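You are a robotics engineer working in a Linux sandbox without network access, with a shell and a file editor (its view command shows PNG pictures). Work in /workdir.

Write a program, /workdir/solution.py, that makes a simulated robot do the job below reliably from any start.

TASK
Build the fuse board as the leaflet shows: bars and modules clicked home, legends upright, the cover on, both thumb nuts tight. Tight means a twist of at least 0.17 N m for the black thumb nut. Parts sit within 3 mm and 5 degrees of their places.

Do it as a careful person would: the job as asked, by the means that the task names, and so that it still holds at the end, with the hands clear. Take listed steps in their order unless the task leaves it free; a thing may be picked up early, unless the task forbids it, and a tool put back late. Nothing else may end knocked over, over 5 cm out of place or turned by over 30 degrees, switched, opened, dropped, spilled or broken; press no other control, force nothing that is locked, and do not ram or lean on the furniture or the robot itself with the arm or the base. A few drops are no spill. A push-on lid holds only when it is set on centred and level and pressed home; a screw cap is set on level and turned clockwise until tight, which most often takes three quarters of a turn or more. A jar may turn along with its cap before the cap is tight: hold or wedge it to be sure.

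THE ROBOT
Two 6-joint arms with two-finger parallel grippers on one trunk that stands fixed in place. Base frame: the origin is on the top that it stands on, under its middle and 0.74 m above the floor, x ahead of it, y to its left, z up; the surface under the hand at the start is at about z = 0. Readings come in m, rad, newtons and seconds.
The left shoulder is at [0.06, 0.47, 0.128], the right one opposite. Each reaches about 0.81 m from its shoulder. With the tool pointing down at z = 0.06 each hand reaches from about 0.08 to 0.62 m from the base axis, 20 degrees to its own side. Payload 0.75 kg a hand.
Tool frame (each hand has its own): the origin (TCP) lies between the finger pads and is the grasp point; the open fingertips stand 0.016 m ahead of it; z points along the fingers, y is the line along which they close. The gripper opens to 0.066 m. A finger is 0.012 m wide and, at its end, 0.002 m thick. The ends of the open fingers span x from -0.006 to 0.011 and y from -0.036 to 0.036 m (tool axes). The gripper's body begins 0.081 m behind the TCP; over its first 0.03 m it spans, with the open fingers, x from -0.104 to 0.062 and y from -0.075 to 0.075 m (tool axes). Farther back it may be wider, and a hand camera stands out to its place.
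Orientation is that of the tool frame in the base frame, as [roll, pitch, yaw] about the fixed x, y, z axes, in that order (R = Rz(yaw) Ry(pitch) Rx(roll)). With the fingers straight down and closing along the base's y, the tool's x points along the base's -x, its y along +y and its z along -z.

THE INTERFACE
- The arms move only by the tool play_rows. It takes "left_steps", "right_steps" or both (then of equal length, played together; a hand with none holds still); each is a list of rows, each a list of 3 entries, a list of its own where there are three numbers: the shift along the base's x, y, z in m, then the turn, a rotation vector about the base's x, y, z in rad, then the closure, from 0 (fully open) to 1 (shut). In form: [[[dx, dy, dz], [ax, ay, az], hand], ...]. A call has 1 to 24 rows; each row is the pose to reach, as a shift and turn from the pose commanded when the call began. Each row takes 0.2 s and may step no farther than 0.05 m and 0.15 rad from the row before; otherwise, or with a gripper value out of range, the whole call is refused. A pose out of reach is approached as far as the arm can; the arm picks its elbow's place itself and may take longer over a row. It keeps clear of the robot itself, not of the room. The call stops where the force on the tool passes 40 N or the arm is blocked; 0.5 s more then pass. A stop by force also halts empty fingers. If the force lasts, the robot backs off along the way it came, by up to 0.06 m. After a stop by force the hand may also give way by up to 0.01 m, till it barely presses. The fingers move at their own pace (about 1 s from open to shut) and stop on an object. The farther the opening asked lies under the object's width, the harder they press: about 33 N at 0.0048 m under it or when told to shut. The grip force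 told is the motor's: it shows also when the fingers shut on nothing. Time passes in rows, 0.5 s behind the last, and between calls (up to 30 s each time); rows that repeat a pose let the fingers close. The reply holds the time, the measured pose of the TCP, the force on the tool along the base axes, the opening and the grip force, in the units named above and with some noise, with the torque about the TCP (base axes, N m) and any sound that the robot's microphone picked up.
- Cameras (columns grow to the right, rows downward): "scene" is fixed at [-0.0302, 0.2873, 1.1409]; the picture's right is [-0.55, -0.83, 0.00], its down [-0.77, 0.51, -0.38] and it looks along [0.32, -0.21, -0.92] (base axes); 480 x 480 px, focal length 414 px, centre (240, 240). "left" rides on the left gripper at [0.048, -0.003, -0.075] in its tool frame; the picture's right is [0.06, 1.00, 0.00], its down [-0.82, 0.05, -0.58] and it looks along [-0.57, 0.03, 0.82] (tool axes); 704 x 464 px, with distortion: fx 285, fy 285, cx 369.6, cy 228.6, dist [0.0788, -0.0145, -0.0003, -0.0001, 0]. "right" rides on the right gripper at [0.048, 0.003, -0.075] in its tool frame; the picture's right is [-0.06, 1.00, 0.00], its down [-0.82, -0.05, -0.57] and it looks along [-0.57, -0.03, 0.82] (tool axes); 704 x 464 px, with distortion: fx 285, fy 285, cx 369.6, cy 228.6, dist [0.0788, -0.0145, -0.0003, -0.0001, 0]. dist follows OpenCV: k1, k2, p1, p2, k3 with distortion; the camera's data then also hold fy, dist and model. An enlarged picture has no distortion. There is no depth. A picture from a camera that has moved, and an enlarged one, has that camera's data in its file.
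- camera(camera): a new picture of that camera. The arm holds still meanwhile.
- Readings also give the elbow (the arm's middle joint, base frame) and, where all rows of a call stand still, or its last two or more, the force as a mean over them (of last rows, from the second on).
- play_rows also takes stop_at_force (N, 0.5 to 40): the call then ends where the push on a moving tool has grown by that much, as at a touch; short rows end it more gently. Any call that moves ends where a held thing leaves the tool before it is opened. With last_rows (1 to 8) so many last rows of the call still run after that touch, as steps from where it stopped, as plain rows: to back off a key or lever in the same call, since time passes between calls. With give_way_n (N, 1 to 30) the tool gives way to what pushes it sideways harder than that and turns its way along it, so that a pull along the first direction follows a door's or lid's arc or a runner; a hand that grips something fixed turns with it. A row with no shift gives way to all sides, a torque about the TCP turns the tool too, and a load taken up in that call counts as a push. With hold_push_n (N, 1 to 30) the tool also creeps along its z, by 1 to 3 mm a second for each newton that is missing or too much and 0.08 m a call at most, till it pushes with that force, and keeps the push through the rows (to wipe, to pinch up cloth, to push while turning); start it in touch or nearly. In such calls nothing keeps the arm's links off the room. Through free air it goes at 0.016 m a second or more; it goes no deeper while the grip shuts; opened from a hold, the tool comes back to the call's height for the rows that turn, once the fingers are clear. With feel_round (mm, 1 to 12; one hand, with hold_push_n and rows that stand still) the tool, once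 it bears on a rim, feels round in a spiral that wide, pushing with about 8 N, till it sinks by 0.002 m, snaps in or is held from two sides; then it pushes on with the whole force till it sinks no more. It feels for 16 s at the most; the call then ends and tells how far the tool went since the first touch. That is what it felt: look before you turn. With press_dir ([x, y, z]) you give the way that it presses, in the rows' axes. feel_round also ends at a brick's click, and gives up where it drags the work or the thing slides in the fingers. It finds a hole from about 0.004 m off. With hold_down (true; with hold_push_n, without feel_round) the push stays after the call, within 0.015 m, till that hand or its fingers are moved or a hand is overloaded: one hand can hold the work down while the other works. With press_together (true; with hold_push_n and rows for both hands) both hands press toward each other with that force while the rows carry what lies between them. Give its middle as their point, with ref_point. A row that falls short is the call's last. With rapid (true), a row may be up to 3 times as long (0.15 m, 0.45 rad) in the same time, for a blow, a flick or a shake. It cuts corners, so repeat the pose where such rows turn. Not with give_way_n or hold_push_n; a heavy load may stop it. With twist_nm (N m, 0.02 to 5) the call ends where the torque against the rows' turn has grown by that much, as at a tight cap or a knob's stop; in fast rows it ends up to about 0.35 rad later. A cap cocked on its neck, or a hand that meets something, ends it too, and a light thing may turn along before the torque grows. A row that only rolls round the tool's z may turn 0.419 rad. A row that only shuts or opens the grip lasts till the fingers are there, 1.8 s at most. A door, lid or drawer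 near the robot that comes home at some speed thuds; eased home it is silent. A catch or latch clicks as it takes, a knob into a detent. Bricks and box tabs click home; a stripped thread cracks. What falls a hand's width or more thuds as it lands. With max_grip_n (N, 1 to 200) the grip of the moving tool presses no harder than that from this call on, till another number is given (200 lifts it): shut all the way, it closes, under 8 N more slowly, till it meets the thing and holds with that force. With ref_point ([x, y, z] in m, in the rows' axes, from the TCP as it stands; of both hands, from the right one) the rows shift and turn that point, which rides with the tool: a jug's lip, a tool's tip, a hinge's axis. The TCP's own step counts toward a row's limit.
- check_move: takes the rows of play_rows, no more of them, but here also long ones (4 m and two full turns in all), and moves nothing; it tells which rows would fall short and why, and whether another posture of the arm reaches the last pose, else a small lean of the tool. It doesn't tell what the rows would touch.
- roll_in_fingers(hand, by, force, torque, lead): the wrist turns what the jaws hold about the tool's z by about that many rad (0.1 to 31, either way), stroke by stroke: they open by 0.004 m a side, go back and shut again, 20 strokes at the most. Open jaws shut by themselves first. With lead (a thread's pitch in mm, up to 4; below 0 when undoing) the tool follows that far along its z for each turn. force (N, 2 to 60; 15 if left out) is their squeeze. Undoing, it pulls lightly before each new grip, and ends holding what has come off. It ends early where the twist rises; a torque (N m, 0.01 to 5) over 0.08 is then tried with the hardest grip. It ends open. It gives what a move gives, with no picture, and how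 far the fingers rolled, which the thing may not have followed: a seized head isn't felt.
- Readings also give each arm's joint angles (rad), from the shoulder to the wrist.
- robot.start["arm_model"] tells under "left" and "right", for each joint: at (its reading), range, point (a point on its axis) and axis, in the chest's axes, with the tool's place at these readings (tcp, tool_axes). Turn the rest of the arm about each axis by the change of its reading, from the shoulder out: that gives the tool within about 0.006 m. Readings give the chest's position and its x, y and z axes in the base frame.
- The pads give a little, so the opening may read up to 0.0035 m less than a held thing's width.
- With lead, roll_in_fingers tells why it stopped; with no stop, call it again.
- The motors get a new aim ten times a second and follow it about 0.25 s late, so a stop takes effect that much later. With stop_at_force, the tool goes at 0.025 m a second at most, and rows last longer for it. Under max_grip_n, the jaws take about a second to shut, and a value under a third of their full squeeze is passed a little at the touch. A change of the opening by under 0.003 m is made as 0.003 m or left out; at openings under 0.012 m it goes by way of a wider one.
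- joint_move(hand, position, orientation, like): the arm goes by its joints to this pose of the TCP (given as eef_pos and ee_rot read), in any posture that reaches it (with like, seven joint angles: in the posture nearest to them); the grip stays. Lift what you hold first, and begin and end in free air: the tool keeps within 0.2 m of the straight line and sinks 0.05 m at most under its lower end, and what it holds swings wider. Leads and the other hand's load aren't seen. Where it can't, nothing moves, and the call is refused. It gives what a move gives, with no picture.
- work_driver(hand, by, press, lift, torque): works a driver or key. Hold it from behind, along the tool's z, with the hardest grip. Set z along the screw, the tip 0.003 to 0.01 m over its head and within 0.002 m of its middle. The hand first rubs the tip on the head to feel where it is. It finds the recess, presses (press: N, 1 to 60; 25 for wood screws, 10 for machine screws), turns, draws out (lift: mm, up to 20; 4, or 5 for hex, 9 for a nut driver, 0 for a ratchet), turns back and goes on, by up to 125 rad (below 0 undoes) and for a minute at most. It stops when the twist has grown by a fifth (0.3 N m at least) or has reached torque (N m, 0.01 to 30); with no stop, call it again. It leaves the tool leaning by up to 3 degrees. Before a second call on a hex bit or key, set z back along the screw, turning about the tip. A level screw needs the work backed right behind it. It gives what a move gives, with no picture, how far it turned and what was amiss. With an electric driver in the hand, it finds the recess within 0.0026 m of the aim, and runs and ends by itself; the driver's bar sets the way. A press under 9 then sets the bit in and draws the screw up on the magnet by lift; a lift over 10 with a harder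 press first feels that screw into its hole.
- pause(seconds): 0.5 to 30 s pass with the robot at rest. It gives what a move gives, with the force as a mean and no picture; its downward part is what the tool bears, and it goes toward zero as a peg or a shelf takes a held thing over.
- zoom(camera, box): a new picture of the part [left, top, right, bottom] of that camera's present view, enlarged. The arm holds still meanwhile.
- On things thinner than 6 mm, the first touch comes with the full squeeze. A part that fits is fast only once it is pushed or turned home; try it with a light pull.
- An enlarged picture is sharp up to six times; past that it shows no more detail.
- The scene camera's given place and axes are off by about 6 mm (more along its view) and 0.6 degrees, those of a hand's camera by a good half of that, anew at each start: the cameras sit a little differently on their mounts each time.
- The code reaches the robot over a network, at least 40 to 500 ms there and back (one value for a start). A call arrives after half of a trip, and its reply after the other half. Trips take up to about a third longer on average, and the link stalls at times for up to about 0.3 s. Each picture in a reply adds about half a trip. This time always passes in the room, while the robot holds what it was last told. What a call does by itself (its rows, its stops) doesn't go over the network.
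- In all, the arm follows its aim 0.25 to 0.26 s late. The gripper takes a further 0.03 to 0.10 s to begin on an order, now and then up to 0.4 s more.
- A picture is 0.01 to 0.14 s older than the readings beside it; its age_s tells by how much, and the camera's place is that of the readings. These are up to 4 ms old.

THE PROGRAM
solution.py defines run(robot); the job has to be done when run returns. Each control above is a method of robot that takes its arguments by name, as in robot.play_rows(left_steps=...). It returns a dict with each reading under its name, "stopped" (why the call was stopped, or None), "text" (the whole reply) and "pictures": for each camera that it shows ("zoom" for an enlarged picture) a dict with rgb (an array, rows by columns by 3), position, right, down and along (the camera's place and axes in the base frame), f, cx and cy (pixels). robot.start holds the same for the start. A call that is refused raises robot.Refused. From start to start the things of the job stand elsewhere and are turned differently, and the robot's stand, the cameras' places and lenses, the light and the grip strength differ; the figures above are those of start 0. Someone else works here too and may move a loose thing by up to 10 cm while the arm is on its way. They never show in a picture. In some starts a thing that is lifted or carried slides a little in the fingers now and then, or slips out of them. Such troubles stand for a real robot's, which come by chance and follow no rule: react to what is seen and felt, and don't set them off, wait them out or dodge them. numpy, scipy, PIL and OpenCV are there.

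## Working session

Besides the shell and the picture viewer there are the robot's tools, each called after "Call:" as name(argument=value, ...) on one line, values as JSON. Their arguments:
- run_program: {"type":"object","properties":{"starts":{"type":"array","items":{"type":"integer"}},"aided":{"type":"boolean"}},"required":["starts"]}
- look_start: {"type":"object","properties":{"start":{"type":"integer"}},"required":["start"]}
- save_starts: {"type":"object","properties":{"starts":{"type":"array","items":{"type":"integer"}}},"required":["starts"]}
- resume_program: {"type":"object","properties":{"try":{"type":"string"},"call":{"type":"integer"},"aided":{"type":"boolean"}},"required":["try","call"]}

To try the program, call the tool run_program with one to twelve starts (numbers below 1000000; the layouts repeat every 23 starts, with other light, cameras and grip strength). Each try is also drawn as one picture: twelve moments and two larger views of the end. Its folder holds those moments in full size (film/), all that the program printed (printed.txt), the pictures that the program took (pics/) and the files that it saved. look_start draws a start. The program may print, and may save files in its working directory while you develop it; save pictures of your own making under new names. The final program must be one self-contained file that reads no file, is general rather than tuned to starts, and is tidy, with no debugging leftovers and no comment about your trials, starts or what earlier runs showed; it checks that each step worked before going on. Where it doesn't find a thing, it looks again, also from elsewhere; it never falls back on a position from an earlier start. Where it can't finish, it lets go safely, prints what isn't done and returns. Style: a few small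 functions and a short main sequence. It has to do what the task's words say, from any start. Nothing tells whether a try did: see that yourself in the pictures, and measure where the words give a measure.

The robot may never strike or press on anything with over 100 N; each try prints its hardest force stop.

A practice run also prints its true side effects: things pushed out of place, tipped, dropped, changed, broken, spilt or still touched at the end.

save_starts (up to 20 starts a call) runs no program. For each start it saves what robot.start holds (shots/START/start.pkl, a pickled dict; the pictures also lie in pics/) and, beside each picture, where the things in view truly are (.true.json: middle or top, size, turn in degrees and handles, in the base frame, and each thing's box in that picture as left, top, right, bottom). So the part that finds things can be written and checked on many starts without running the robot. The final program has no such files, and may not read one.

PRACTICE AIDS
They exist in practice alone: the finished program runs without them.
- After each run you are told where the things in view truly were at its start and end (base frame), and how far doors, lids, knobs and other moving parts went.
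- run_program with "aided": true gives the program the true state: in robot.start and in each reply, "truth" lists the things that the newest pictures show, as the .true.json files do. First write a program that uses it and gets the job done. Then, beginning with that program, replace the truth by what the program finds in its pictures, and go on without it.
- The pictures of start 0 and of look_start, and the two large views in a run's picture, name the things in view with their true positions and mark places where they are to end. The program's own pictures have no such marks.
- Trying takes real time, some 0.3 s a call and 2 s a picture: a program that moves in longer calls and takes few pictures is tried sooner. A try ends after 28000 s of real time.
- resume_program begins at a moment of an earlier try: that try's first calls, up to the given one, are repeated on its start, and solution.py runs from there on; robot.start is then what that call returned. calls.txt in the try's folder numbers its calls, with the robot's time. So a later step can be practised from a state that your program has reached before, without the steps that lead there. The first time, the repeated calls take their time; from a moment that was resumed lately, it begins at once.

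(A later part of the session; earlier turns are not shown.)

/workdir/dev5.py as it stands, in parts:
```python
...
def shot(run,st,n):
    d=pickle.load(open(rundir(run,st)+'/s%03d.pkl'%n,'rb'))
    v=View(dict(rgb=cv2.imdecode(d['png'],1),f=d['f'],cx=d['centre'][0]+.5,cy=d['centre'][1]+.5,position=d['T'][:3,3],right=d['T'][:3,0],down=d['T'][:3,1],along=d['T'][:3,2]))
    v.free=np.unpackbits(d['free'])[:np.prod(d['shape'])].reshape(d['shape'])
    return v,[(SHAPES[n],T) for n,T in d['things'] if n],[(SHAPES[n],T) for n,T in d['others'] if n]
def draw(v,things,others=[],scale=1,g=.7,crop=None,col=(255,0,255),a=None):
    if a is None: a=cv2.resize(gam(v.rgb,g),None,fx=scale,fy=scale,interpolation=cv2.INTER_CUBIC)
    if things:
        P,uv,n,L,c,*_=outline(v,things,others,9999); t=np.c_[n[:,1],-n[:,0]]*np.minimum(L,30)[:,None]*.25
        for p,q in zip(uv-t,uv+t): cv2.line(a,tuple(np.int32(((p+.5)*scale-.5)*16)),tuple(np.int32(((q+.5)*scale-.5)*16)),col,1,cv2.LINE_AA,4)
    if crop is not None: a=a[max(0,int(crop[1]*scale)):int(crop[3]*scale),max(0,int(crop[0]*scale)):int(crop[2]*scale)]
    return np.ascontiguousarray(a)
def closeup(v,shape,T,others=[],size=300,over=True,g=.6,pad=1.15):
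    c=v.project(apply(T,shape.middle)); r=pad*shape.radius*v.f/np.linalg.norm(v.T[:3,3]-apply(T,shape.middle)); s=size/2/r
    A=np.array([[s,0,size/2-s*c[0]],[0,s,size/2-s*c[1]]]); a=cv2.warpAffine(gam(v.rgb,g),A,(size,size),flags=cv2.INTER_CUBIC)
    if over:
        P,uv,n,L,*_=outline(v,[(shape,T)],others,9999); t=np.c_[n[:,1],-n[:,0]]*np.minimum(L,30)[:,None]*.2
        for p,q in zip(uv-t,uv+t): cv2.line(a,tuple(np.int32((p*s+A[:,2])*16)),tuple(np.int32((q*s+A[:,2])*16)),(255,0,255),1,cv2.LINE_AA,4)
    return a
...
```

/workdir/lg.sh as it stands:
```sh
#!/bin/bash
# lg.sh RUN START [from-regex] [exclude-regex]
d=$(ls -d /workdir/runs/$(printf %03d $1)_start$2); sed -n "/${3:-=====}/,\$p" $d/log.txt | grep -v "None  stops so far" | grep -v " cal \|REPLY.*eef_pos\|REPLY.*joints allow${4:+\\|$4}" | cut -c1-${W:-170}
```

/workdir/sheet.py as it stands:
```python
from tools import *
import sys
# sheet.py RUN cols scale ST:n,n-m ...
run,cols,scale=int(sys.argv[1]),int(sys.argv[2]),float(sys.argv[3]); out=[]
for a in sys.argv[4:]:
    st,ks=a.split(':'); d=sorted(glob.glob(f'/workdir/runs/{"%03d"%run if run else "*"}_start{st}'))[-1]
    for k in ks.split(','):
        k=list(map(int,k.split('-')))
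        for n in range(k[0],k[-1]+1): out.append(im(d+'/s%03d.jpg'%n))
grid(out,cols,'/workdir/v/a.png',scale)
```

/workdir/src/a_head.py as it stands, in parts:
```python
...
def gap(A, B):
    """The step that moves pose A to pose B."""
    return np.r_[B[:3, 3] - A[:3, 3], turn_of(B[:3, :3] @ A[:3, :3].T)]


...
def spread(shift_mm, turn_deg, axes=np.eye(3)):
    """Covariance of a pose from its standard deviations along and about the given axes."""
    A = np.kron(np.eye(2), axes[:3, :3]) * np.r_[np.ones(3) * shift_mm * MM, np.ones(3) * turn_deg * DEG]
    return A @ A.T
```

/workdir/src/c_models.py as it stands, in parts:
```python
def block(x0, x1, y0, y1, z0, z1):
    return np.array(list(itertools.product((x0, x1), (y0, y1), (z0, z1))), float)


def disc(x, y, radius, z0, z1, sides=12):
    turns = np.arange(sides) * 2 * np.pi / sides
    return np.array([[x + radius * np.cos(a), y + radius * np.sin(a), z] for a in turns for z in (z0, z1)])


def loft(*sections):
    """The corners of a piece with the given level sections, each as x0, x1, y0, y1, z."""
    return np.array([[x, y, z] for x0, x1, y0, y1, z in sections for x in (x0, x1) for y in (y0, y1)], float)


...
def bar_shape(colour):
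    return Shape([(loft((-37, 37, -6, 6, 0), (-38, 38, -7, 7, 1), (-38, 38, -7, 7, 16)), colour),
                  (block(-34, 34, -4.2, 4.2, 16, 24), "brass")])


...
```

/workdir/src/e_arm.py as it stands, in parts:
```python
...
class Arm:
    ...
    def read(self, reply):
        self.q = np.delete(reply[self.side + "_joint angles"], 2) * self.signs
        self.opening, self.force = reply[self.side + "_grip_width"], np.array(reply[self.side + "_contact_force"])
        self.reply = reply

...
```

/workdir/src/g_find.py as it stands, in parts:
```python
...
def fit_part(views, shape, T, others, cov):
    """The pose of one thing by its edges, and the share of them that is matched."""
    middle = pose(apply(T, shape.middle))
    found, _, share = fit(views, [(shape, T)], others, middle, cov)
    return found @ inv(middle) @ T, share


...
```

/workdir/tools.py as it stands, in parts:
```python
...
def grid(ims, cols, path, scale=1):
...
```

```bash
cd /workdir; W=130 ./lg.sh 18 7 "===== 10" "above\|force\|width\|at grasp\| part \| load " | head -120; W=130 ./lg.sh 18 7 "===== 17" "width" | head -70
```

```text
  724 c291 ===== 10 purple breaker 966
  724 c291 pick purple breaker right 20.0 [3.5 0.00 57.5] [-0.34 0.00 -0.94] 0.06
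  748 c301 peck [0.48 0.69 -1.8] [0.67 -0.38 5.2 0.12 -0.06 0.14] [-0.10 -3.0 13.1]
  752 c304 pushed 16 [0.23 0.64 2.2 0.25 0.18 0.23] False
  756 c306 pushed 24 [0.19 0.67 2.2 0.20 0.21 0.25] False
  759 c307 REPLY play_rows None snap 
  760 c308 pushed 32 [0.18 0.55 -1.1 -0.00 0.32 0.23] True
  764 c311 left [0.18 -0.06 -0.50 -0.00 0.00 0.24] True
  764 c311 ===== 11 purple breaker 1040
  764 c311 pick purple breaker right 10.0 [3.5 0.00 57.5] [-0.17 0.00 -0.98] 0.06
  789 c321 peck [2.0 1.3 -2.3] [1.3 -1.9 4.7 0.12 0.19 0.07] [-0.40 -2.6 10.2]
  791 c323 peck [1.5 3.0 -1.9] [3.0 -1.4 5.1 0.04 -0.33 0.20] [1.2 0.30 13.5]
  794 c325 peck [1.4 0.88 -2.5] [0.87 -1.3 4.5 -0.03 0.05 0.12] [0.50 -1.7 12.8]
  798 c328 peck [1.7 1.5 -0.27] [1.5 -1.6 6.7 0.14 -0.04 -0.09] [-1.9 -7.4 8.8]
  801 c330 peck [1.8 1.8 -1.1] [1.8 -1.8 5.9 -0.12 -0.15 -0.04] [0.00 -2.7 12.3]
  804 c332 peck [1.6 0.53 0.21] [0.54 -1.6 7.2 0.16 0.01 -0.04] [-3.3 -7.3 8.2]
  806 c334 peck [0.67 0.63 -1.1] [0.63 -0.63 5.9 0.47 0.06 0.05] [0.20 -0.70 13.5]
  811 c337 pushed 16 [1.1 0.21 3.5 0.04 0.01 -0.02] False
  814 c338 REPLY play_rows None snap 
  815 c339 pushed 24 [0.08 0.58 0.25 -0.22 0.14 0.10] True
  818 c342 left [-0.41 0.16 -0.41 -0.00 0.00 0.08] True
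  818 c342 ===== 12 yellow breaker 1152
  818 c342 pick yellow breaker right 10.0 [3.5 0.00 57.5] [-0.17 0.00 -0.98] 0.06
  843 c352 peck [0.57 0.41 -2.0] [0.40 -0.49 5.0 0.04 -0.07 0.11] [-0.30 -1.6 11.2]
  847 c355 pushed 16 [0.25 0.69 2.5 0.18 0.15 0.10] False
  850 c356 REPLY play_rows None snap 
  851 c357 pushed 24 [0.42 0.90 -0.28 0.17 0.14 0.07] True
  855 c360 left [0.51 0.08 -0.26 -0.00 0.00 0.10] True
  855 c360 ===== 13 blue breaker 1214
  855 c360 pick blue breaker right 0.00 [3.5 0.00 57.5] [0.00 0.00 -1.0] 0.06
  872 c367 SETBACK the blue breaker lies badly in the hand
  876 c370 set down [300.0 -144.0 9.0] 0.62
  882 c373 down [-0.49 0.27 -0.47 0.12 -0.08 -0.36]
  886 c376 pick blue breaker right 0.00 [3.5 0.00 57.5] [0.00 0.00 -1.0] 0.06
  906 c386 peck [0.91 0.35 -1.2] [0.30 -0.63 5.8 0.17 0.10 0.39] [-0.70 -0.50 16.4]
  909 c388 REPLY play_rows None snap 
  910 c389 pushed 16 [-0.30 0.54 -0.89 -0.08 -0.03 0.25] True
  914 c392 left [0.22 0.44 -0.91 -0.00 -0.00 0.08] True
  914 c392 ===== 14 blue breaker 1302
  914 c392 pick blue breaker right 0.00 [3.5 0.00 57.5] [0.00 0.00 -1.0] 0.06
  938 c402 peck [2.0 0.82 -2.7] [0.82 -1.9 4.3 -0.17 -0.08 0.08] [-0.30 -1.3 10.9]
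  940 c404 peck [1.9 1.4 -2.3] [1.4 -1.9 4.7 -0.12 0.02 -0.05] [0.70 -1.2 11.7]
  943 c406 peck [1.5 0.49 -2.8] [0.49 -1.4 4.2 0.03 -0.06 -0.05] [0.30 -0.40 12.6]
  948 c409 peck [1.2 1.1 -2.6] [1.1 -1.2 4.4 -0.09 -0.22 -0.03] [1.3 0.30 11.9]
  952 c412 pushed 16 [1.0 -0.11 1.8 0.01 -0.02 -0.13] False
  956 c414 REPLY play_rows None snap 
  956 c414 pushed 24 [0.60 -0.31 -1.4 -0.16 0.14 -0.14] True
  959 c417 left [0.47 0.08 -1.2 0.00 0.00 0.06] True
  959 c417 ===== 15 green breaker 1381
  959 c417 pick green breaker right 0.00 [3.5 0.00 57.5] [0.00 0.00 -1.0] 0.06
  982 c427 peck [0.99 0.51 -3.0] [0.51 -0.96 4.0 0.00 0.18 0.04] [1.0 0.00 14.1]
  986 c429 REPLY play_rows None snap 
  987 c430 pushed 16 [0.50 0.09 -2.0 -0.16 0.01 0.04] True
  990 c433 SETBACK the green breaker is not where it was
 1002 c438 => green breaker [304.3 -38.0 19.9] [0.00 0.00 1.00] 0.55 400.3 0.71
 1002 c438 #144 search
 1002 c438 pick green breaker right 0.00 [3.5 0.00 57.5] [0.00 0.00 -1.0] 0.06
 1007 c439 SETBACK the green breaker is not where it was
 1018 c444 => green breaker [304.1 -37.9 19.7] [0.00 -0.00 1.00] 0.56 399.5 0.70
 1018 c444 #148 search
 1018 c444 pick green breaker right 0.00 [3.5 0.00 57.5] [0.00 0.00 -1.0] 0.06
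 1034 c450 REPLY play_rows None pop 
 1041 c454 peck [1.5 0.83 -0.97] [0.78 -1.3 6.0 -0.06 -0.24 0.35] [0.00 -2.2 15.3]
 1044 c456 peck [1.7 0.34 -2.1] [-0.28 -1.5 4.9 -0.23 0.18 0.28] [-1.5 -3.8 14.0]
 1046 c458 peck [0.65 0.40 -0.97] [0.36 -0.42 6.0 0.12 -0.14 0.31] [-0.30 -2.0 16.4]
 1050 c460 REPLY play_rows None snap 
 1051 c461 pushed 16 [-0.42 0.41 -0.21 -0.03 0.07 0.29] True
 1055 c464 left [-0.26 0.45 -0.88 -0.00 -0.00 0.05] True
 1055 c464 ===== 16 grey blank 1518
 1055 c464 pick grey blank right 8.9 [0.00 0.00 60.0] [-1.0 0.00 -0.00] 0.06
 1072 c470 set down [270.5 -156.0 17.7] 0.00
 1083 c474 down [0.35 1.1 1.4 0.20 -0.17 0.32]
 1087 c477 pick grey blank right 30.0 [3.5 0.00 60.0] [-0.87 0.00 -0.50] 0.06
 1102 c484 set down [288.0 -140.0 9.0] 60.0
 1114 c488 down [1.2 -0.18 -0.13 0.05 0.28 -0.45]
 1118 c491 pick grey blank right 0.00 [3.5 0.00 57.5] [0.00 0.00 -1.0] 0.06
 1142 c501 peck [1.1 0.92 -0.96] [0.92 -1.0 6.0 0.21 -0.19 -0.05] [-0.80 -2.4 15.9]
 1147 c504 pushed 16 [0.85 0.54 4.1 0.13 -0.09 0.05] False
 1149 c505 REPLY play_rows None snap 
 1150 c506 pushed 24 [-0.55 0.05 -0.78 -0.21 0.12 0.05] True
 1154 c509 left [0.24 0.06 -1.3 -0.00 0.00 0.14] True
 1154 c509 ===== 17 cover 1640
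 1154 c509 pick cover left 0.00 [0.00 0.00 42.5] [0.00 0.00 -1.0] 0.07
 1183 c520 peck [2.4 0.73 -7.4] [0.58 2.3 -0.41 0.33 0.39 -0.05] [-1.6 1.5 -0.10]
 1188 c523 pushed 10 [0.97 1.7 1.7 0.30 -0.56 -0.06] False
 1191 c525 pushed 20 [0.97 1.7 1.7 0.30 -0.56 -0.06] False
 1195 c528 left [0.83 -3.2 -1.2 0.00 0.00 -0.44] False
 1195 c528 SETBACK the cover is not home
 1198 c530 pick cover left 0.00 [0.00 0.00 42.5] [0.00 0.00 -1.0] 0.07
 1218 c540 peck [1.0 0.68 -8.9] [-0.57 0.93 -1.9 0.26 0.16 0.05] [-0.20 0.10 -1.6]
 1223 c543 pushed 10 [0.13 -1.3 2.9 -0.01 -0.80 0.29] False
 1226 c545 pushed 20 [0.08 -1.2 2.6 0.10 -1.00 0.13] False
 1230 c548 left [0.63 -1.3 -1.00 0.00 -0.00 0.09] False
 1230 c548 ===== 18 thumb nut 1780
 1230 c548 pick thumb nut left 0.00 [-2.0 3.5 10.0] [0.00 -0.00 -1.0] 0.04
 1252 c558 peck [0.06 0.30 -0.57] [0.06 -0.30 6.4 -0.21 -0.17 0.02] [-1.9 5.6 17.6]
 1311 c559 REPLY roll_in_fingers None  fingers rolled: 9.948 | strokes: 8
 1311 c559 rolled [-0.42 2.0 3.1 1.6 3.6 -146.4] 0.04
 1382 c560 REPLY roll_in_fingers None  fingers rolled: 15.882 | strokes: 6
 1382 c560 rolled [-0.58 1.9 2.1 1.5 4.1 -163.5] 0.06
 1441 c561 REPLY roll_in_fingers the twist at the wrist rose to the torque asked for  fingers rolled: 11.414 | strokes: 6 | stoppe
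 1441 c561 rolled [0.66 1.1 0.56 1.2 2.7 -79.5] 0.04
 1446 c565 left [0.39 -0.26 0.65 -0.00 0.00 -75.5] False
 1446 c565 ===== 19 thumb nut 2157
 1446 c565 pick thumb nut right 13.0 [-3.5 2.0 10.0] [-0.00 0.00 -1.0] 0.04
 1473 c577 peck [0.77 0.20 -5.3] [0.18 0.76 1.7 -0.04 0.08 0.03] [1.4 1.8 9.6]
 1544 c578 REPLY roll_in_fingers None  fingers rolled: 11.886 | strokes: 6
 1544 c578 rolled [4.4 -2.5 7.3 -1.6 -2.1 -138.1] 0.07
 1621 c579 REPLY roll_in_fingers None  fingers rolled: 9.599 | strokes: 4
 1621 c579 rolled [3.3 -2.3 4.1 -2.2 -1.3 -145.9] 0.07
 1696 c580 REPLY roll_in_fingers None  fingers rolled: 12.566 | strokes: 5
 1696 c580 rolled [3.3 -5.3 4.2 -3.0 -2.0 -153.4] 0.07
 1753 c581 REPLY roll_in_fingers the twist at the wrist rose to the torque asked for  fingers rolled: 3.84 | strokes: 4 | stopped:
 1753 c581 rolled [-0.52 1.2 5.8 -0.10 1.9 32.9] 0.07
 1758 c585 left [-0.39 0.61 0.49 0.00 -0.00 42.2] False
 1154 c509 ===== 17 cover 1640
 1154 c509 pick cover left 0.00 [0.00 0.00 42.5] [0.00 0.00 -1.0] 0.07
 1163 c511 #165 part cover 0.44 0.95 [0.11 -0.92 -0.36 -0.45 0.41 -0.21]
 1167 c513 #166 part cover 0.38 0.94 [0.17 2.3 0.56 -0.88 0.37 -0.10]
 1170 c514 at grasp [0.74 -0.04 0.15 0.26 -0.01 -0.18]
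 1177 c517 #167 load cover 0.50 [-0.08 1.1 -3.1 -2.1 -0.31 -0.55]
 1180 c518 #168 load cover 0.51 [0.01 -0.05 0.09 0.11 0.03 -0.01]
 1181 c519 above [0.92 2.0 -1.7 0.18 0.31 0.19]
 1183 c520 peck [2.4 0.73 -7.4] [0.58 2.3 -0.41 0.33 0.39 -0.05] [-1.6 1.5 -0.10]
 1187 c522 force [-2.1 4.2 14.8]
 1188 c523 pushed 10 [0.97 1.7 1.7 0.30 -0.56 -0.06] False
 1190 c524 force [-2.0 3.2 22.5]
 1191 c525 pushed 20 [0.97 1.7 1.7 0.30 -0.56 -0.06] False
 1195 c528 #169 part cover 0.49 0.95 [-0.15 -4.8 -2.9 -0.05 0.59 -0.37]
 1195 c528 left [0.83 -3.2 -1.2 0.00 0.00 -0.44] False
 1195 c528 SETBACK the cover is not home
 1198 c530 pick cover left 0.00 [0.00 0.00 42.5] [0.00 0.00 -1.0] 0.07
 1200 c531 #170 part cover 0.56 0.95 [0.26 0.95 0.41 0.28 -0.03 0.17]
 1204 c533 #171 part cover 0.52 0.95 [-0.06 0.09 -0.11 0.24 0.05 0.08]
 1207 c534 at grasp [-0.36 -0.17 1.6 -0.32 0.30 0.06]
 1212 c537 #172 load cover 0.50 [0.10 1.3 -4.2 -2.4 0.29 -0.02]
 1215 c538 #173 load cover 0.51 [0.01 -0.04 0.08 0.08 0.03 -0.00]
 1216 c539 above [0.84 0.22 -1.1 0.21 0.01 -0.04]
 1218 c540 peck [1.0 0.68 -8.9] [-0.57 0.93 -1.9 0.26 0.16 0.05] [-0.20 0.10 -1.6]
 1222 c542 force [-0.80 -0.80 15.8]
 1223 c543 pushed 10 [0.13 -1.3 2.9 -0.01 -0.80 0.29] False
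 1225 c544 force [-2.7 2.1 23.5]
 1226 c545 pushed 20 [0.08 -1.2 2.6 0.10 -1.00 0.13] False
 1230 c548 #174 part cover 0.54 0.97 [0.57 0.01 -3.6 0.13 0.93 -0.04]
 1230 c548 left [0.63 -1.3 -1.00 0.00 -0.00 0.09] False
 1230 c548 ===== 18 thumb nut 1780
 1230 c548 pick thumb nut left 0.00 [-2.0 3.5 10.0] [0.00 -0.00 -1.0] 0.04
 1235 c549 #175 part thumb nut 0.65 0.90 [3.0 -1.5 -1.4 -0.12 -0.35 2.7]
 1239 c551 #176 part thumb nut 0.61 0.90 [-0.42 0.80 -0.62 0.03 -0.16 1.00]
 1241 c552 at grasp [0.35 1.2 0.90 -0.07 0.07 -0.06]
 1247 c555 #177 load thumb nut 0.69 [-0.38 0.04 1.0 0.08 -0.53 0.48]
 1249 c556 #178 load thumb nut 0.68 [0.03 -0.01 -0.00 0.03 0.14 0.25]
 1250 c557 above [-0.24 -0.48 1.3 -0.26 -0.09 0.42]
 1252 c558 peck [0.06 0.30 -0.57] [0.06 -0.30 6.4 -0.21 -0.17 0.02] [-1.9 5.6 17.6]
 1311 c559 REPLY roll_in_fingers None  fingers rolled: 9.948 | strokes: 8
 1311 c559 rolled [-0.42 2.0 3.1 1.6 3.6 -146.4] 0.04
 1382 c560 REPLY roll_in_fingers None  fingers rolled: 15.882 | strokes: 6
 1382 c560 rolled [-0.58 1.9 2.1 1.5 4.1 -163.5] 0.06
 1441 c561 REPLY roll_in_fingers the twist at the wrist rose to the torque asked for  fingers rolled: 11.414 | strokes: 6 | stoppe
 1441 c561 rolled [0.66 1.1 0.56 1.2 2.7 -79.5] 0.04
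 1446 c565 #179 part thumb nut 0.61 0.91 [-0.46 -1.2 -0.63 -1.9 -0.25 4.0]
 1446 c565 left [0.39 -0.26 0.65 -0.00 0.00 -75.5] False
 1446 c565 ===== 19 thumb nut 2157
 1446 c565 pick thumb nut right 13.0 [-3.5 2.0 10.0] [-0.00 0.00 -1.0] 0.04
 1455 c567 #180 part thumb nut 0.64 0.88 [-3.3 -1.5 -3.8 -1.1 12.4 -1.2]
 1459 c569 #181 part thumb nut 0.64 0.87 [0.82 -0.43 0.43 0.79 -0.40 -0.17]
 1462 c571 at grasp [-0.18 -1.3 -0.96 -0.25 0.27 0.18]
 1468 c574 #182 load thumb nut 0.64 [0.10 0.07 0.17 -0.45 -0.31 -0.15]
 1470 c575 #183 load thumb nut 0.64 [-0.01 0.03 0.01 -0.19 -0.05 0.11]
 1472 c576 above [1.0 -0.07 -0.42 -0.32 0.14 -0.07]
 1473 c577 peck [0.77 0.20 -5.3] [0.18 0.76 1.7 -0.04 0.08 0.03] [1.4 1.8 9.6]
 1544 c578 REPLY roll_in_fingers None  fingers rolled: 11.886 | strokes: 6
 1544 c578 rolled [4.4 -2.5 7.3 -1.6 -2.1 -138.1] 0.07
 1621 c579 REPLY roll_in_fingers None  fingers rolled: 9.599 | strokes: 4
 1621 c579 rolled [3.3 -2.3 4.1 -2.2 -1.3 -145.9] 0.07
 1696 c580 REPLY roll_in_fingers None  fingers rolled: 12.566 | strokes: 5
 1696 c580 rolled [3.3 -5.3 4.2 -3.0 -2.0 -153.4] 0.07
 1753 c581 REPLY roll_in_fingers the twist at the wrist rose to the torque asked for  fingers rolled: 3.84 | strokes: 4 | stopped:
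 1753 c581 rolled [-0.52 1.2 5.8 -0.10 1.9 32.9] 0.07
 1758 c585 #184 part thumb nut 0.56 0.93 [0.35 -0.14 -5.3 1.1 -2.0 9.3]
 1758 c585 left [-0.39 0.61 0.49 0.00 -0.00 42.2] False
```

```bash
cd /workdir; python sheet.py 18 4 0.55 7:165-176
```

```text
(no output)
```

View /workdir/v/a.png

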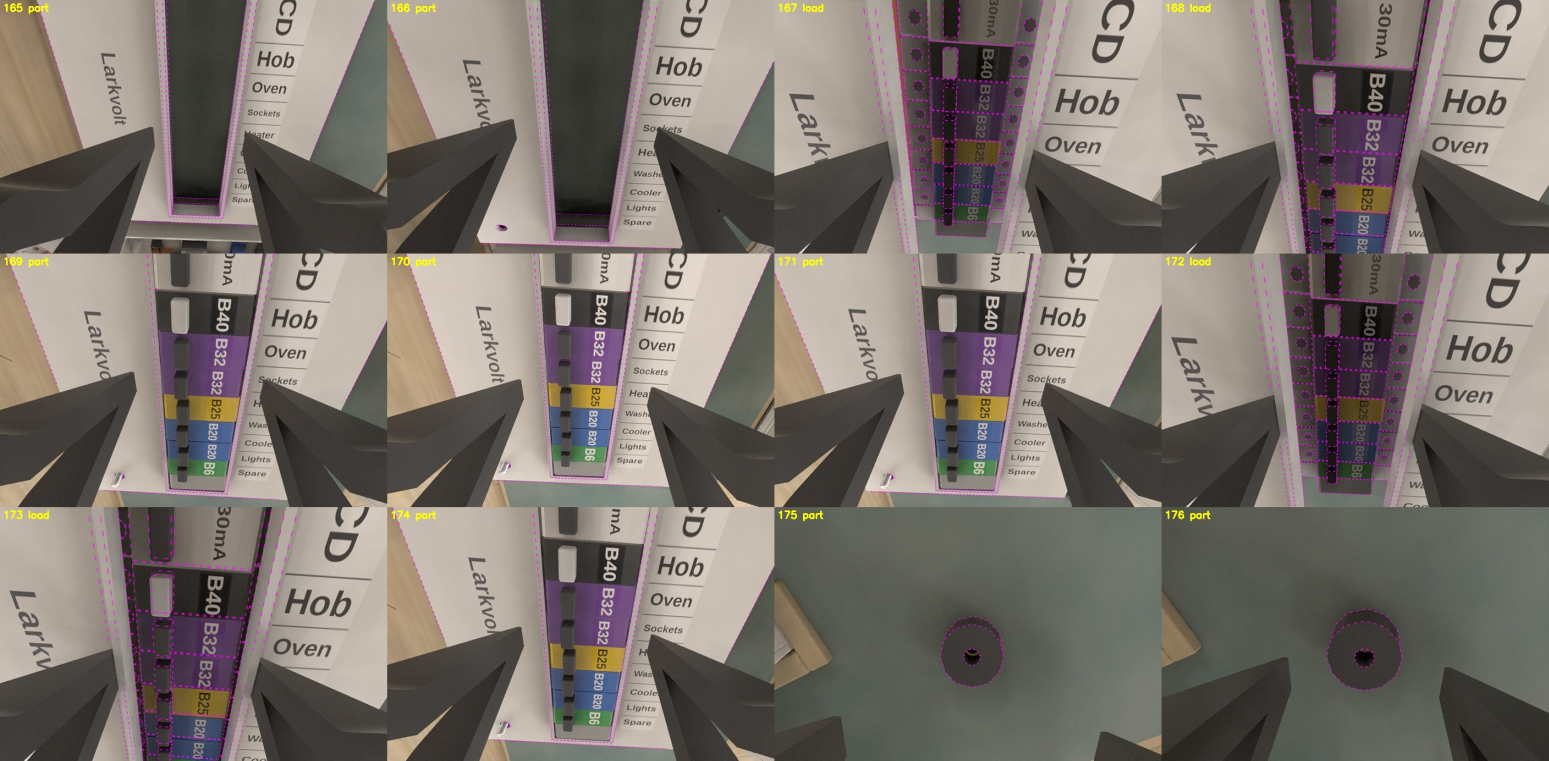

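```bash
cd /workdir; cat > t46.py <<'E'
from dev5 import *
out=[]
for n in (167,168,170,166):
    v,th,ot=shot(18,7,n)
    out.append(draw(v,th[:1],[],scale=1.15,g=1.0))
grid(out,2,'/workdir/v/a.png',1)
E
OMP_NUM_THREADS=1 python t46.py
```

```text
(no output)
```

View /workdir/v/a.png

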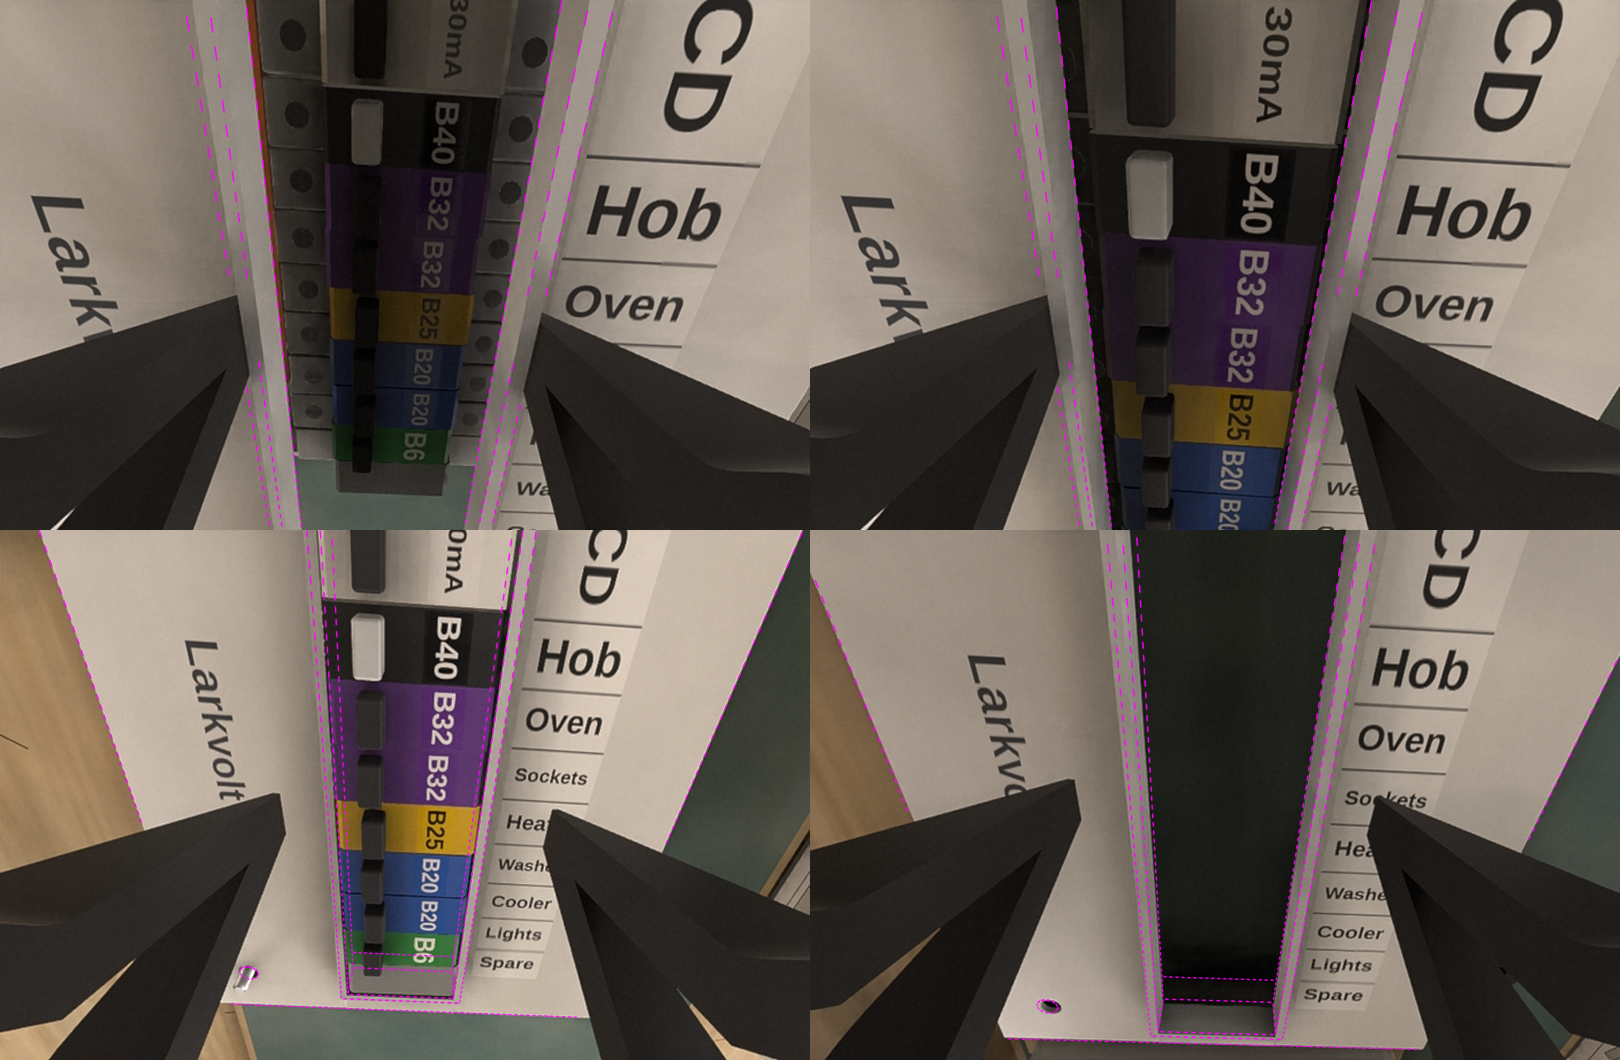

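```bash
cd /workdir; W=140 ./lg.sh 18 0 "=====" "above\|force" | head -90; grep -h "width" runs/018_start*/log.txt | awk '{print $5, $4}' | sort -n | awk '{a[$1]=a[$1]" "$2} END{for(k in a) print k":"a[k]}' | sort -n
```

```text
   76 c27 ===== 0 grommet 110
   76 c27 pick grommet left 7.7 [0.00 0.00 15.0] [0.00 0.00 -1.0] 0.02
  102 c28 #19 part grommet 0.35 0.93 [1.4 0.37 -0.95 -1.7 -2.4 -0.28]
  106 c30 #20 part grommet 0.39 0.90 [2.1 0.03 -0.13 1.0 -5.3 -0.16]
  109 c32 at grasp [0.34 0.27 -0.27 -0.14 -0.37 -0.30]
  110 c33 width 10.3 12.0
  115 c35 #21 load grommet 0.44 [-1.3 0.15 0.75 -0.08 -0.99 0.13]
  117 c36 #22 load grommet 0.45 [-0.10 -0.04 0.07 0.13 -0.10 0.05]
  120 c38 peck [0.79 0.25 -6.7] [-0.23 -0.78 0.25 -0.14 0.19 -0.09] [-0.80 0.50 2.6]
  126 c41 pushed 10 [-0.55 -1.2 -0.73 -0.02 -0.19 -0.35] False
  129 c44 #23 part grommet 0.33 0.94 [0.86 1.4 1.7 0.25 -0.82 0.45]
  129 c44 left [0.09 0.15 0.98 0.00 -0.00 0.10] False
  129 c44 ===== 1 grommet 166
  129 c44 pick grommet left 0.00 [0.00 0.00 15.0] [0.00 0.00 -1.0] 0.03
  136 c46 #24 part grommet 0.39 0.82 [0.75 0.11 -1.5 0.03 0.72 0.05]
  139 c48 #25 part grommet 0.41 0.85 [0.31 0.27 -0.49 0.27 0.25 0.07]
  142 c49 at grasp [-0.65 0.00 -0.42 0.17 0.04 -0.03]
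  143 c50 width 10.3 12.0
  150 c53 #26 load grommet 0.42 [-2.9 0.16 0.17 0.10 -1.8 0.11]
  153 c54 #27 load grommet 0.46 [-0.07 -0.06 0.04 0.15 -0.13 0.11]
  156 c56 peck [0.66 0.99 -2.9] [0.91 -0.64 4.1 -0.19 0.01 -0.23] [-0.20 -0.40 11.6]
  161 c58 rubbed [0.79 0.24 -5.7] [-4.3 5.5 1.5]
  167 c61 pushed 10 [-0.51 -0.29 -0.44 -0.04 0.08 -0.32] False
  171 c64 #28 part grommet 0.47 0.94 [0.57 0.84 1.7 -0.09 -0.44 -0.88]
  171 c64 left [-0.02 0.57 1.3 -0.00 -0.00 -1.2] False
  171 c64 ===== 2 grommet 224
  171 c64 pick grommet left 10.0 [0.00 4.5 17.0] [0.00 -1.0 0.00] 0.05
  183 c66 #29 part grommet 0.53 0.78 [4.1 -1.4 -3.8 9.6 -1.0 -5.4]
  183 c66 SETBACK the grommet lies otherwise than it seemed
  185 c68 pick grommet left 8.4 [0.00 4.5 17.0] [0.00 -0.98 -0.17] 0.05
  189 c69 #30 part grommet 0.51 0.80 [-0.94 -0.52 0.94 -4.8 3.1 1.8]
  193 c71 #31 part grommet 0.50 0.76 [0.50 0.94 -2.8 6.5 -2.0 -2.3]
  195 c72 at grasp [0.04 0.72 1.7 -0.08 -0.15 -0.60]
  201 c73 width 25.4 34.0
  205 c76 SETBACK the fingers missed the grommet
  206 c78 pick grommet left 5.8 [0.00 4.5 17.0] [0.00 -0.94 -0.34] 0.05
  209 c79 #32 part grommet 0.41 0.80 [1.2 -0.85 -0.03 -3.7 -0.77 -1.2]
  212 c81 #33 part grommet 0.34 0.79 [0.04 0.09 0.69 -6.2 5.9 2.1]
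  214 c82 at grasp [-0.69 0.11 -0.45 -0.09 -0.13 -0.21]
  216 c83 width 31.7 34.0
  217 c84 set down [453.8 233.2 15.0] 20.0
  222 c85 #34 load grommet 0.64 [-0.11 -0.65 0.55 -0.18 -1.3 -0.72]
  225 c87 down [0.13 0.86 0.31 -0.22 0.12 -0.40]
  229 c90 pick grommet left 40.0 [0.00 4.5 12.5] [0.00 -0.77 -0.64] 0.05
  230 c91 #35 part grommet 0.56 0.90 [11.5 22.3 0.17 1.9 4.5 179.5]
  230 c91 SETBACK the grommet lies otherwise than it seemed
  230 c91 FAILED the grommet lies otherwise than it seemed
  233 c93 ===== 3 grommet 292
  233 c93 pick grommet left 0.00 [0.00 4.5 12.5] [0.00 -1.0 0.00] 0.05
  238 c94 #36 part grommet 0.64 0.91 [0.07 0.74 -0.39 0.22 -0.38 -0.04]
  241 c96 #37 part grommet 0.54 0.90 [-12.6 -21.0 -0.16 0.29 0.31 -180.0]
  241 c96 SETBACK the left arm does not reach there
  244 c98 pick grommet left 40.0 [0.00 4.5 12.5] [0.00 -0.77 -0.64] 0.05
  247 c99 #38 part grommet 0.57 0.87 [12.7 20.2 -0.20 0.42 -0.29 -180.0]
  247 c99 SETBACK the grommet lies otherwise than it seemed
  249 c101 pick grommet left 0.00 [0.00 4.5 12.5] [0.00 -1.0 0.00] 0.05
  254 c102 #39 part grommet 0.63 0.90 [-0.33 1.0 0.25 0.23 -0.37 -0.06]
  257 c104 #40 part grommet 0.55 0.89 [-12.5 -22.0 0.15 -0.43 -0.25 180.0]
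  257 c104 SETBACK the left arm does not reach there
  257 c104 FAILED the left arm does not reach there
  260 c106 ===== 4 blue neutral bar 319
  260 c106 pick blue neutral bar right 40.0 [-28.0 4.0 12.0] [0.64 -0.77 0.00] 0.04
  271 c108 #41 part blue neutral bar 0.56 0.89 [-0.87 0.59 1.1 0.08 0.70 0.39]
  275 c110 #42 part blue neutral bar 0.49 0.81 [-0.69 0.61 -1.6 0.08 0.29 0.07]
  277 c111 at grasp [-1.9 0.23 -0.14 0.16 0.37 -0.22]
  278 c112 width 22.8 24.0
  280 c113 hand over [299.0 31.1 130.7] [12.0 0.00 13.0] [0.00 0.00 -1.0]
  284 c114 #43 load blue neutral bar 0.53 [-0.32 -0.28 -0.58 0.57 0.17 0.21]
  289 c116 #44 part blue neutral bar 0.45 0.38 [-0.72 0.09 -0.72 -0.65 0.51 0.31]
  289 c116 SETBACK the blue neutral bar is not where it was
  296 c120 set down [456.0 28.0 47.0] 49.8
  306 c122 #45 load blue neutral bar 0.53 [-0.02 0.08 -0.08 -0.24 -0.07 -0.04]
  310 c124 down [1.1 0.40 0.47 0.28 0.04 -0.03]
  328 c132 => blue neutral bar [457.0 30.0 47.6] [1.00 0.00 -0.00] 0.42 207.5 0.51
  328 c132 #48 search
  328 c132 pick blue neutral bar left 40.0 [0.00 0.00 13.0] [-0.77 0.00 -0.64] 0.03
  341 c134 #49 part blue neutral bar 0.53 0.63 [-0.70 0.85 1.3 -0.13 -0.38 0.16]
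  344 c136 #50 part blue neutral bar 0.46 0.59 [-0.38 -0.19 -0.82 -0.01 -0.25 0.26]
  347 c137 at grasp [-0.65 -0.98 0.72 -0.02 -0.55 -0.25]
  348 c138 width 13.0 14.0
  350 c139 set down [444.0 48.0 9.0] 50.0
  358 c141 #51 load blue neutral bar 0.37 [-1.1 0.04 2.0 -0.12 -0.07 -0.07]
  361 c143 down [0.43 0.91 0.52 -0.12 0.11 0.08]
  364 c146 pick blue neutral bar left 10.0 [0.00 0.00 15.0] [-0.17 0.00 -0.98] 0.03
  368 c147 #52 part blue neutral bar 0.50 0.52 [-1.1 0.41 2.4 2.0 -1.9 0.18]
  372 c149 #53 part blue neutral bar 0.49 0.47 [0.81 0.39 -0.30 0.44 -2.0 -0.08]
  375 c151 at grasp [0.57 0.99 -3.2 0.16 0.05 0.10]
  376 c152 width 13.0 14.0
  380 c154 #54 load blue neutral bar 0.33 [-1.0 0.29 -1.2 -0.88 -0.89 0.02]
  380 c154 #55 load blue neutral bar 0.34 [-0.76 0.26 -0.73 -0.65 0.68 -0.10]
6.0: 5.0 5.2 5.2
12.0: 10.3 10.3 10.3 10.3 10.3 10.3 10.4 10.4 10.4 10.4 10.4 10.4 10.4 10.4 10.4 10.4 10.4 10.4 10.4
14.0: 12.8 12.8 12.9 12.9 12.9 12.9 12.9 13.0 13.0 13.2
24.0: 22.8 22.8 22.8 22.9 23.3 23.3
25.0: 23.2 23.2 23.3
34.0: 25.4 31.7 31.8 31.8
35.5: 35.2 35.2
45.0: 43.8 43.8 43.8 44.2 44.2 44.2 44.2 44.2 44.2 44.2 44.2 44.2 44.4 44.4 44.4 44.4 44.4 44.4
52.0: 52.2 52.2
```

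```bash
cd /workdir; cat > t46.py <<'E'
from dev5 import *
out=[]
for n in (29,30,31,32,33,34,35,36,37,38,39,40):
    v,th,ot=shot(18,0,n)
    out.append(np.vstack([closeup(v,*th[0],size=260,over=False,g=.45),closeup(v,*th[0],size=260,g=.45)]))
grid(out,6,'/workdir/v/a.png',1)
E
OMP_NUM_THREADS=1 python t46.py
```

```text
(no output)
```

View /workdir/v/a.png

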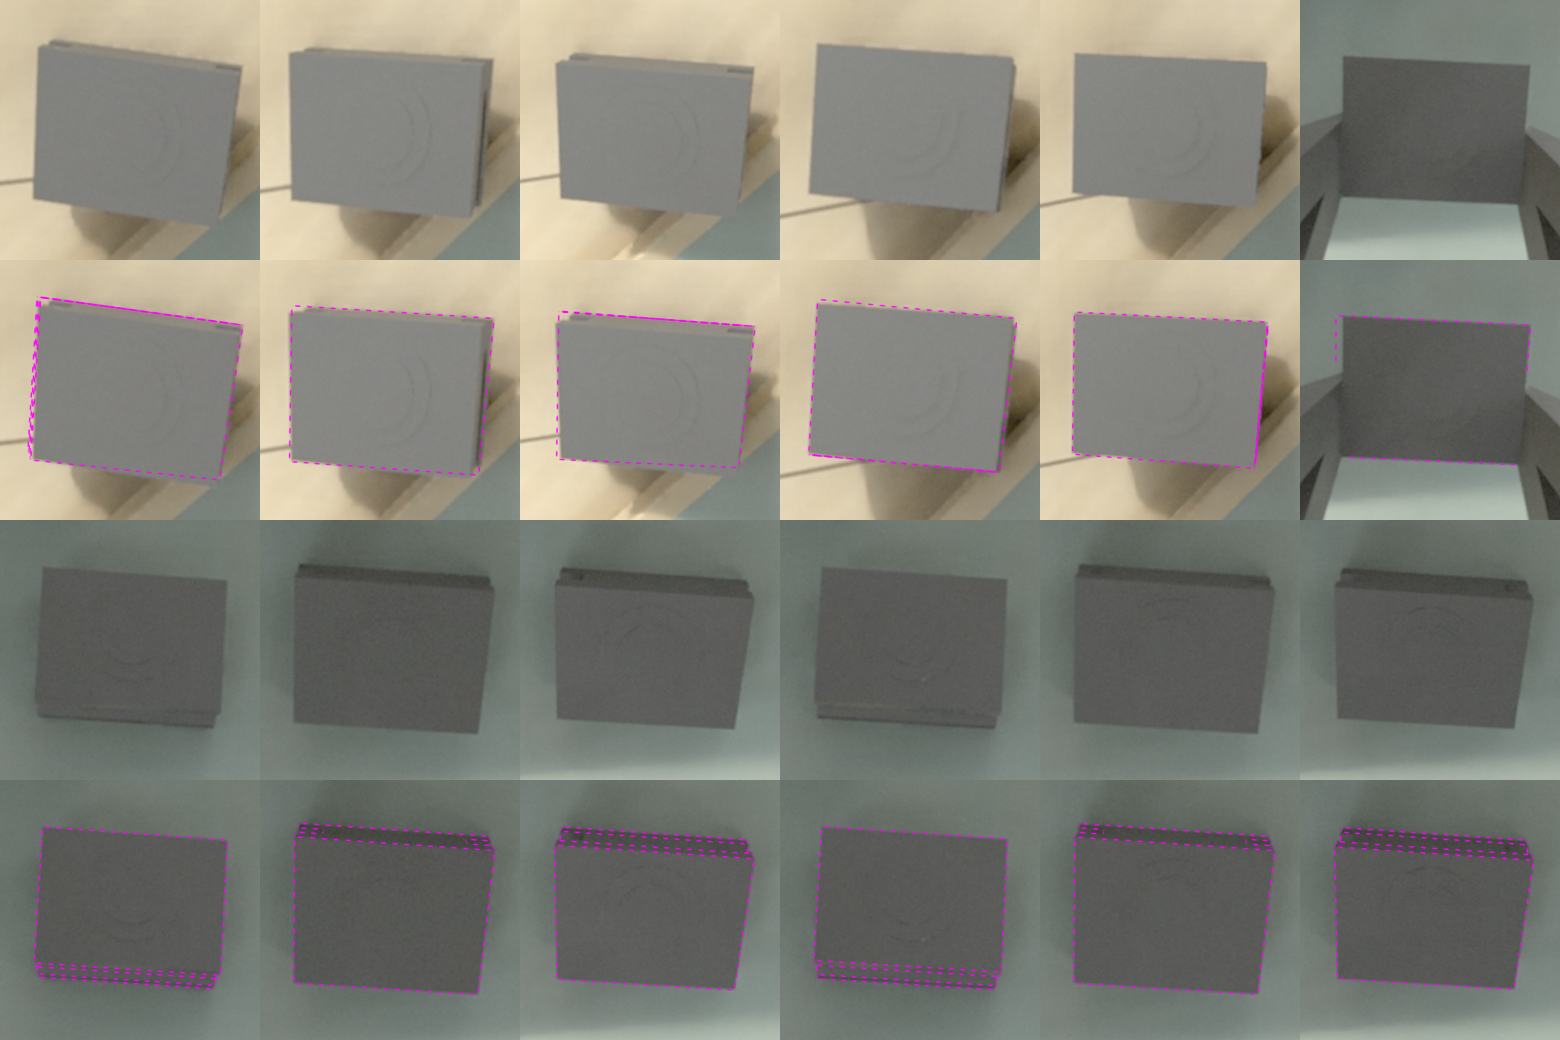

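```bash
cd /workdir; python - <<'E'
import re
s=open('src/c_models.py').read()
s=s.replace('''                  (block(-34, 34, -4.2, 4.2, 16, 24), "brass")])''','''                  (loft((-34.5, 34.5, -4.5, 4.5, 16), (-34.5, 34.5, -4.5, 4.5, 23.3), (-33.8, 33.8, -3.8, 3.8, 24)), "brass"),
                  *((disc(x, 0, 2.8, 24, 24.8, 8), "steel") for x in np.arange(-3.5, 4) * 7.8)])''')
open('src/c_models.py','w').write(s)
E
cat > t46.py <<'E'
from dev5 import *
out=[]
for st,n in ((7,52),(7,55),(7,57),(7,58),(7,69),(7,72),(0,52),(0,53)):
    v,th,ot=shot(18,st,n)
    others=th[1:]+ot
    T,share=fit_part([v],*th[0],others,spread(2,3))
    print(st,n,share,gap(th[0][1],T)/U)
    out.append(np.vstack([closeup(v,th[0][0],T,size=390,over=False,g=.7,pad=1),closeup(v,th[0][0],T,others,size=390,g=.7,pad=1)]))
grid(out,4,'/workdir/v/a.png',1)
E
OMP_NUM_THREADS=1 python t46.py; grep -h -A8 'bar"' shots/7/pics/*right.true.json | head -40
```

```text
7 52 0.45690410238958223 [ 0.1   0.13  0.18  0.03 -0.49  0.02]
7 55 0.5180507168377863 [-0.22  0.48 -0.39  0.25  0.44  0.42]
7 57 0.43685906328079704 [ 0.08 -0.42  0.4  -0.27 -0.21 -0.03]
7 58 0.47947213910885456 [-0.33  0.3   0.04 -0.26  1.34  0.02]
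7 69 0.4301229879091172 [ 0.01  0.48  0.15  0.84 -0.22 -0.26]
7 72 0.35706945867917855 [-0.42 -0.24  0.13  0.31  1.59  0.04]
0 52 0.4943258596460943 [-0.53 -0.28  0.36 -3.01  2.01  0.  ]
0 53 0.48826361671814505 [-0.5  -0.09  0.24 -1.03  1.96  0.01]
{"time_s": 0.0, "things": [{"name": "slide-in grommet", "centre": [0.486, 0.303, 0.021], "size": [0.034, 0.012, 0.025], "yaw": 163.0, "tilt": 0, "foot_top_z": [0.009, 0.034]}, {"name": "slide-in grommet", "centre": [0.509, 0.392, 0.021], "size": [0.034, 0.012, 0.025], "yaw": 3.0, "tilt": 0, "foot_top_z": [0.009, 0.034]}, {"name": "slide-in grommet", "centre": [0.432, 0.343, 0.021], "size": [0.034, 0.012, 0.025], "yaw": -161.0, "tilt": 0, "foot_top_z": [0.009, 0.034]}, {"name": "slide-in grommet", "centre": [0.482, 0.197, 0.021], "size": [0.034, 0.012, 0.025], "yaw": -120.0, "tilt": 0, "foot_top_z": [0.009, 0.034]}, {"name": "orange busbar", "centre": [0.46, -0.356, 0.021], "size": [0.18, 0.025, 0.024], "yaw": 99.0, "tilt": 0, "foot_top_z": [0.009, 0.033], "box": [274, 177, 374, 217]}, {"name": "fuse board cover", "centre": [0.305, 0.345, 0.033], "size": [0.27, 0.19, 0.047], "yaw": -90.0, "tilt": 0, "foot_top_z": [0.009, 0.056], "box": [735, 116, 746, 135]}, {"name": "blue neutral bar", "centre": [0.432, 0.127, 0.016], "size": [0.076, 0.014, 0.024], "yaw": 78.0, "tilt": 90, "foot_top_z": [0.009, 0.023], "box": [625, 146, 695, 175]}, {"name": "green earth bar", "centre": [0.459, -0.043, 0.016], "size": [0.076, 0.014, 0.024], "yaw": -34.0, "tilt": 90, "foot_top_z": [0.009, 0.023]}, {"name": "red main switch", "centre": [0.155, 0.069, 0.022], "size": [0.036, 0.082, 0.076], "yaw": 180.0, "tilt": 98, "foot_top_z": [-0.002, 0.047]}, {"name": "white trip switch", "centre": [0.38, -0.147, 0.027], "size": [0.036, 0.082, 0.076], "yaw":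 -111.0, "tilt": 90, "foot_top_z": [0.009, 0.045], "box": [430, 98, 507, 173]}, {"name": "black breaker", "centre": [0.37, -0.318, 0.047], "size": [0.018, 0.082, 0.076], "yaw": -90.0, "tilt": 0, "foot_top_z": [0.009, 0.085], "box": [315, 97, 340, 176]}, {"name": "purple breaker", "centre": [0.245, -0.22, 0.047], "size": [0.018, 0.082, 0.076], "yaw": -90.0, "tilt": 0, "foot_top_z": [0.009, 0.085], "box": [401, -8, 435, 54]}, {"name": "purple breaker", "centre": [0.37, -0.367, 0.047], "size": [0.018, 0.082, 0.076], "yaw": -90.0, "tilt": 0, "foot_top_z": [0.009, 0.085], "box": [269, 97, 305, 178]}, {"name": "yellow breaker", "centre": [0.245, -0.318, 0.047], "size": [0.018, 0.082, 0.076], "yaw": -90.0, "tilt": 0, "foot_top_z": [0.009, 0.085], "box": [297, -8, 330, 58]}, {"name": "blue breaker", "centre": [0.37, -0.269, 0.047], "size": [0.018, 0.082, 0.076], "yaw": -90.0, "tilt": 0, "foot_top_z": [0.009, 0.085], "box": [360, 95, 378, 174]}, {"name": "blue breaker", "centre": [0.245, -0.367, 0.047], "size": [0.018, 0.082, 0.076], "yaw": -90.0, "tilt": 0, "foot_top_z": [0.009, 0.085], "box": [237, -10, 286, 59]}]}
```

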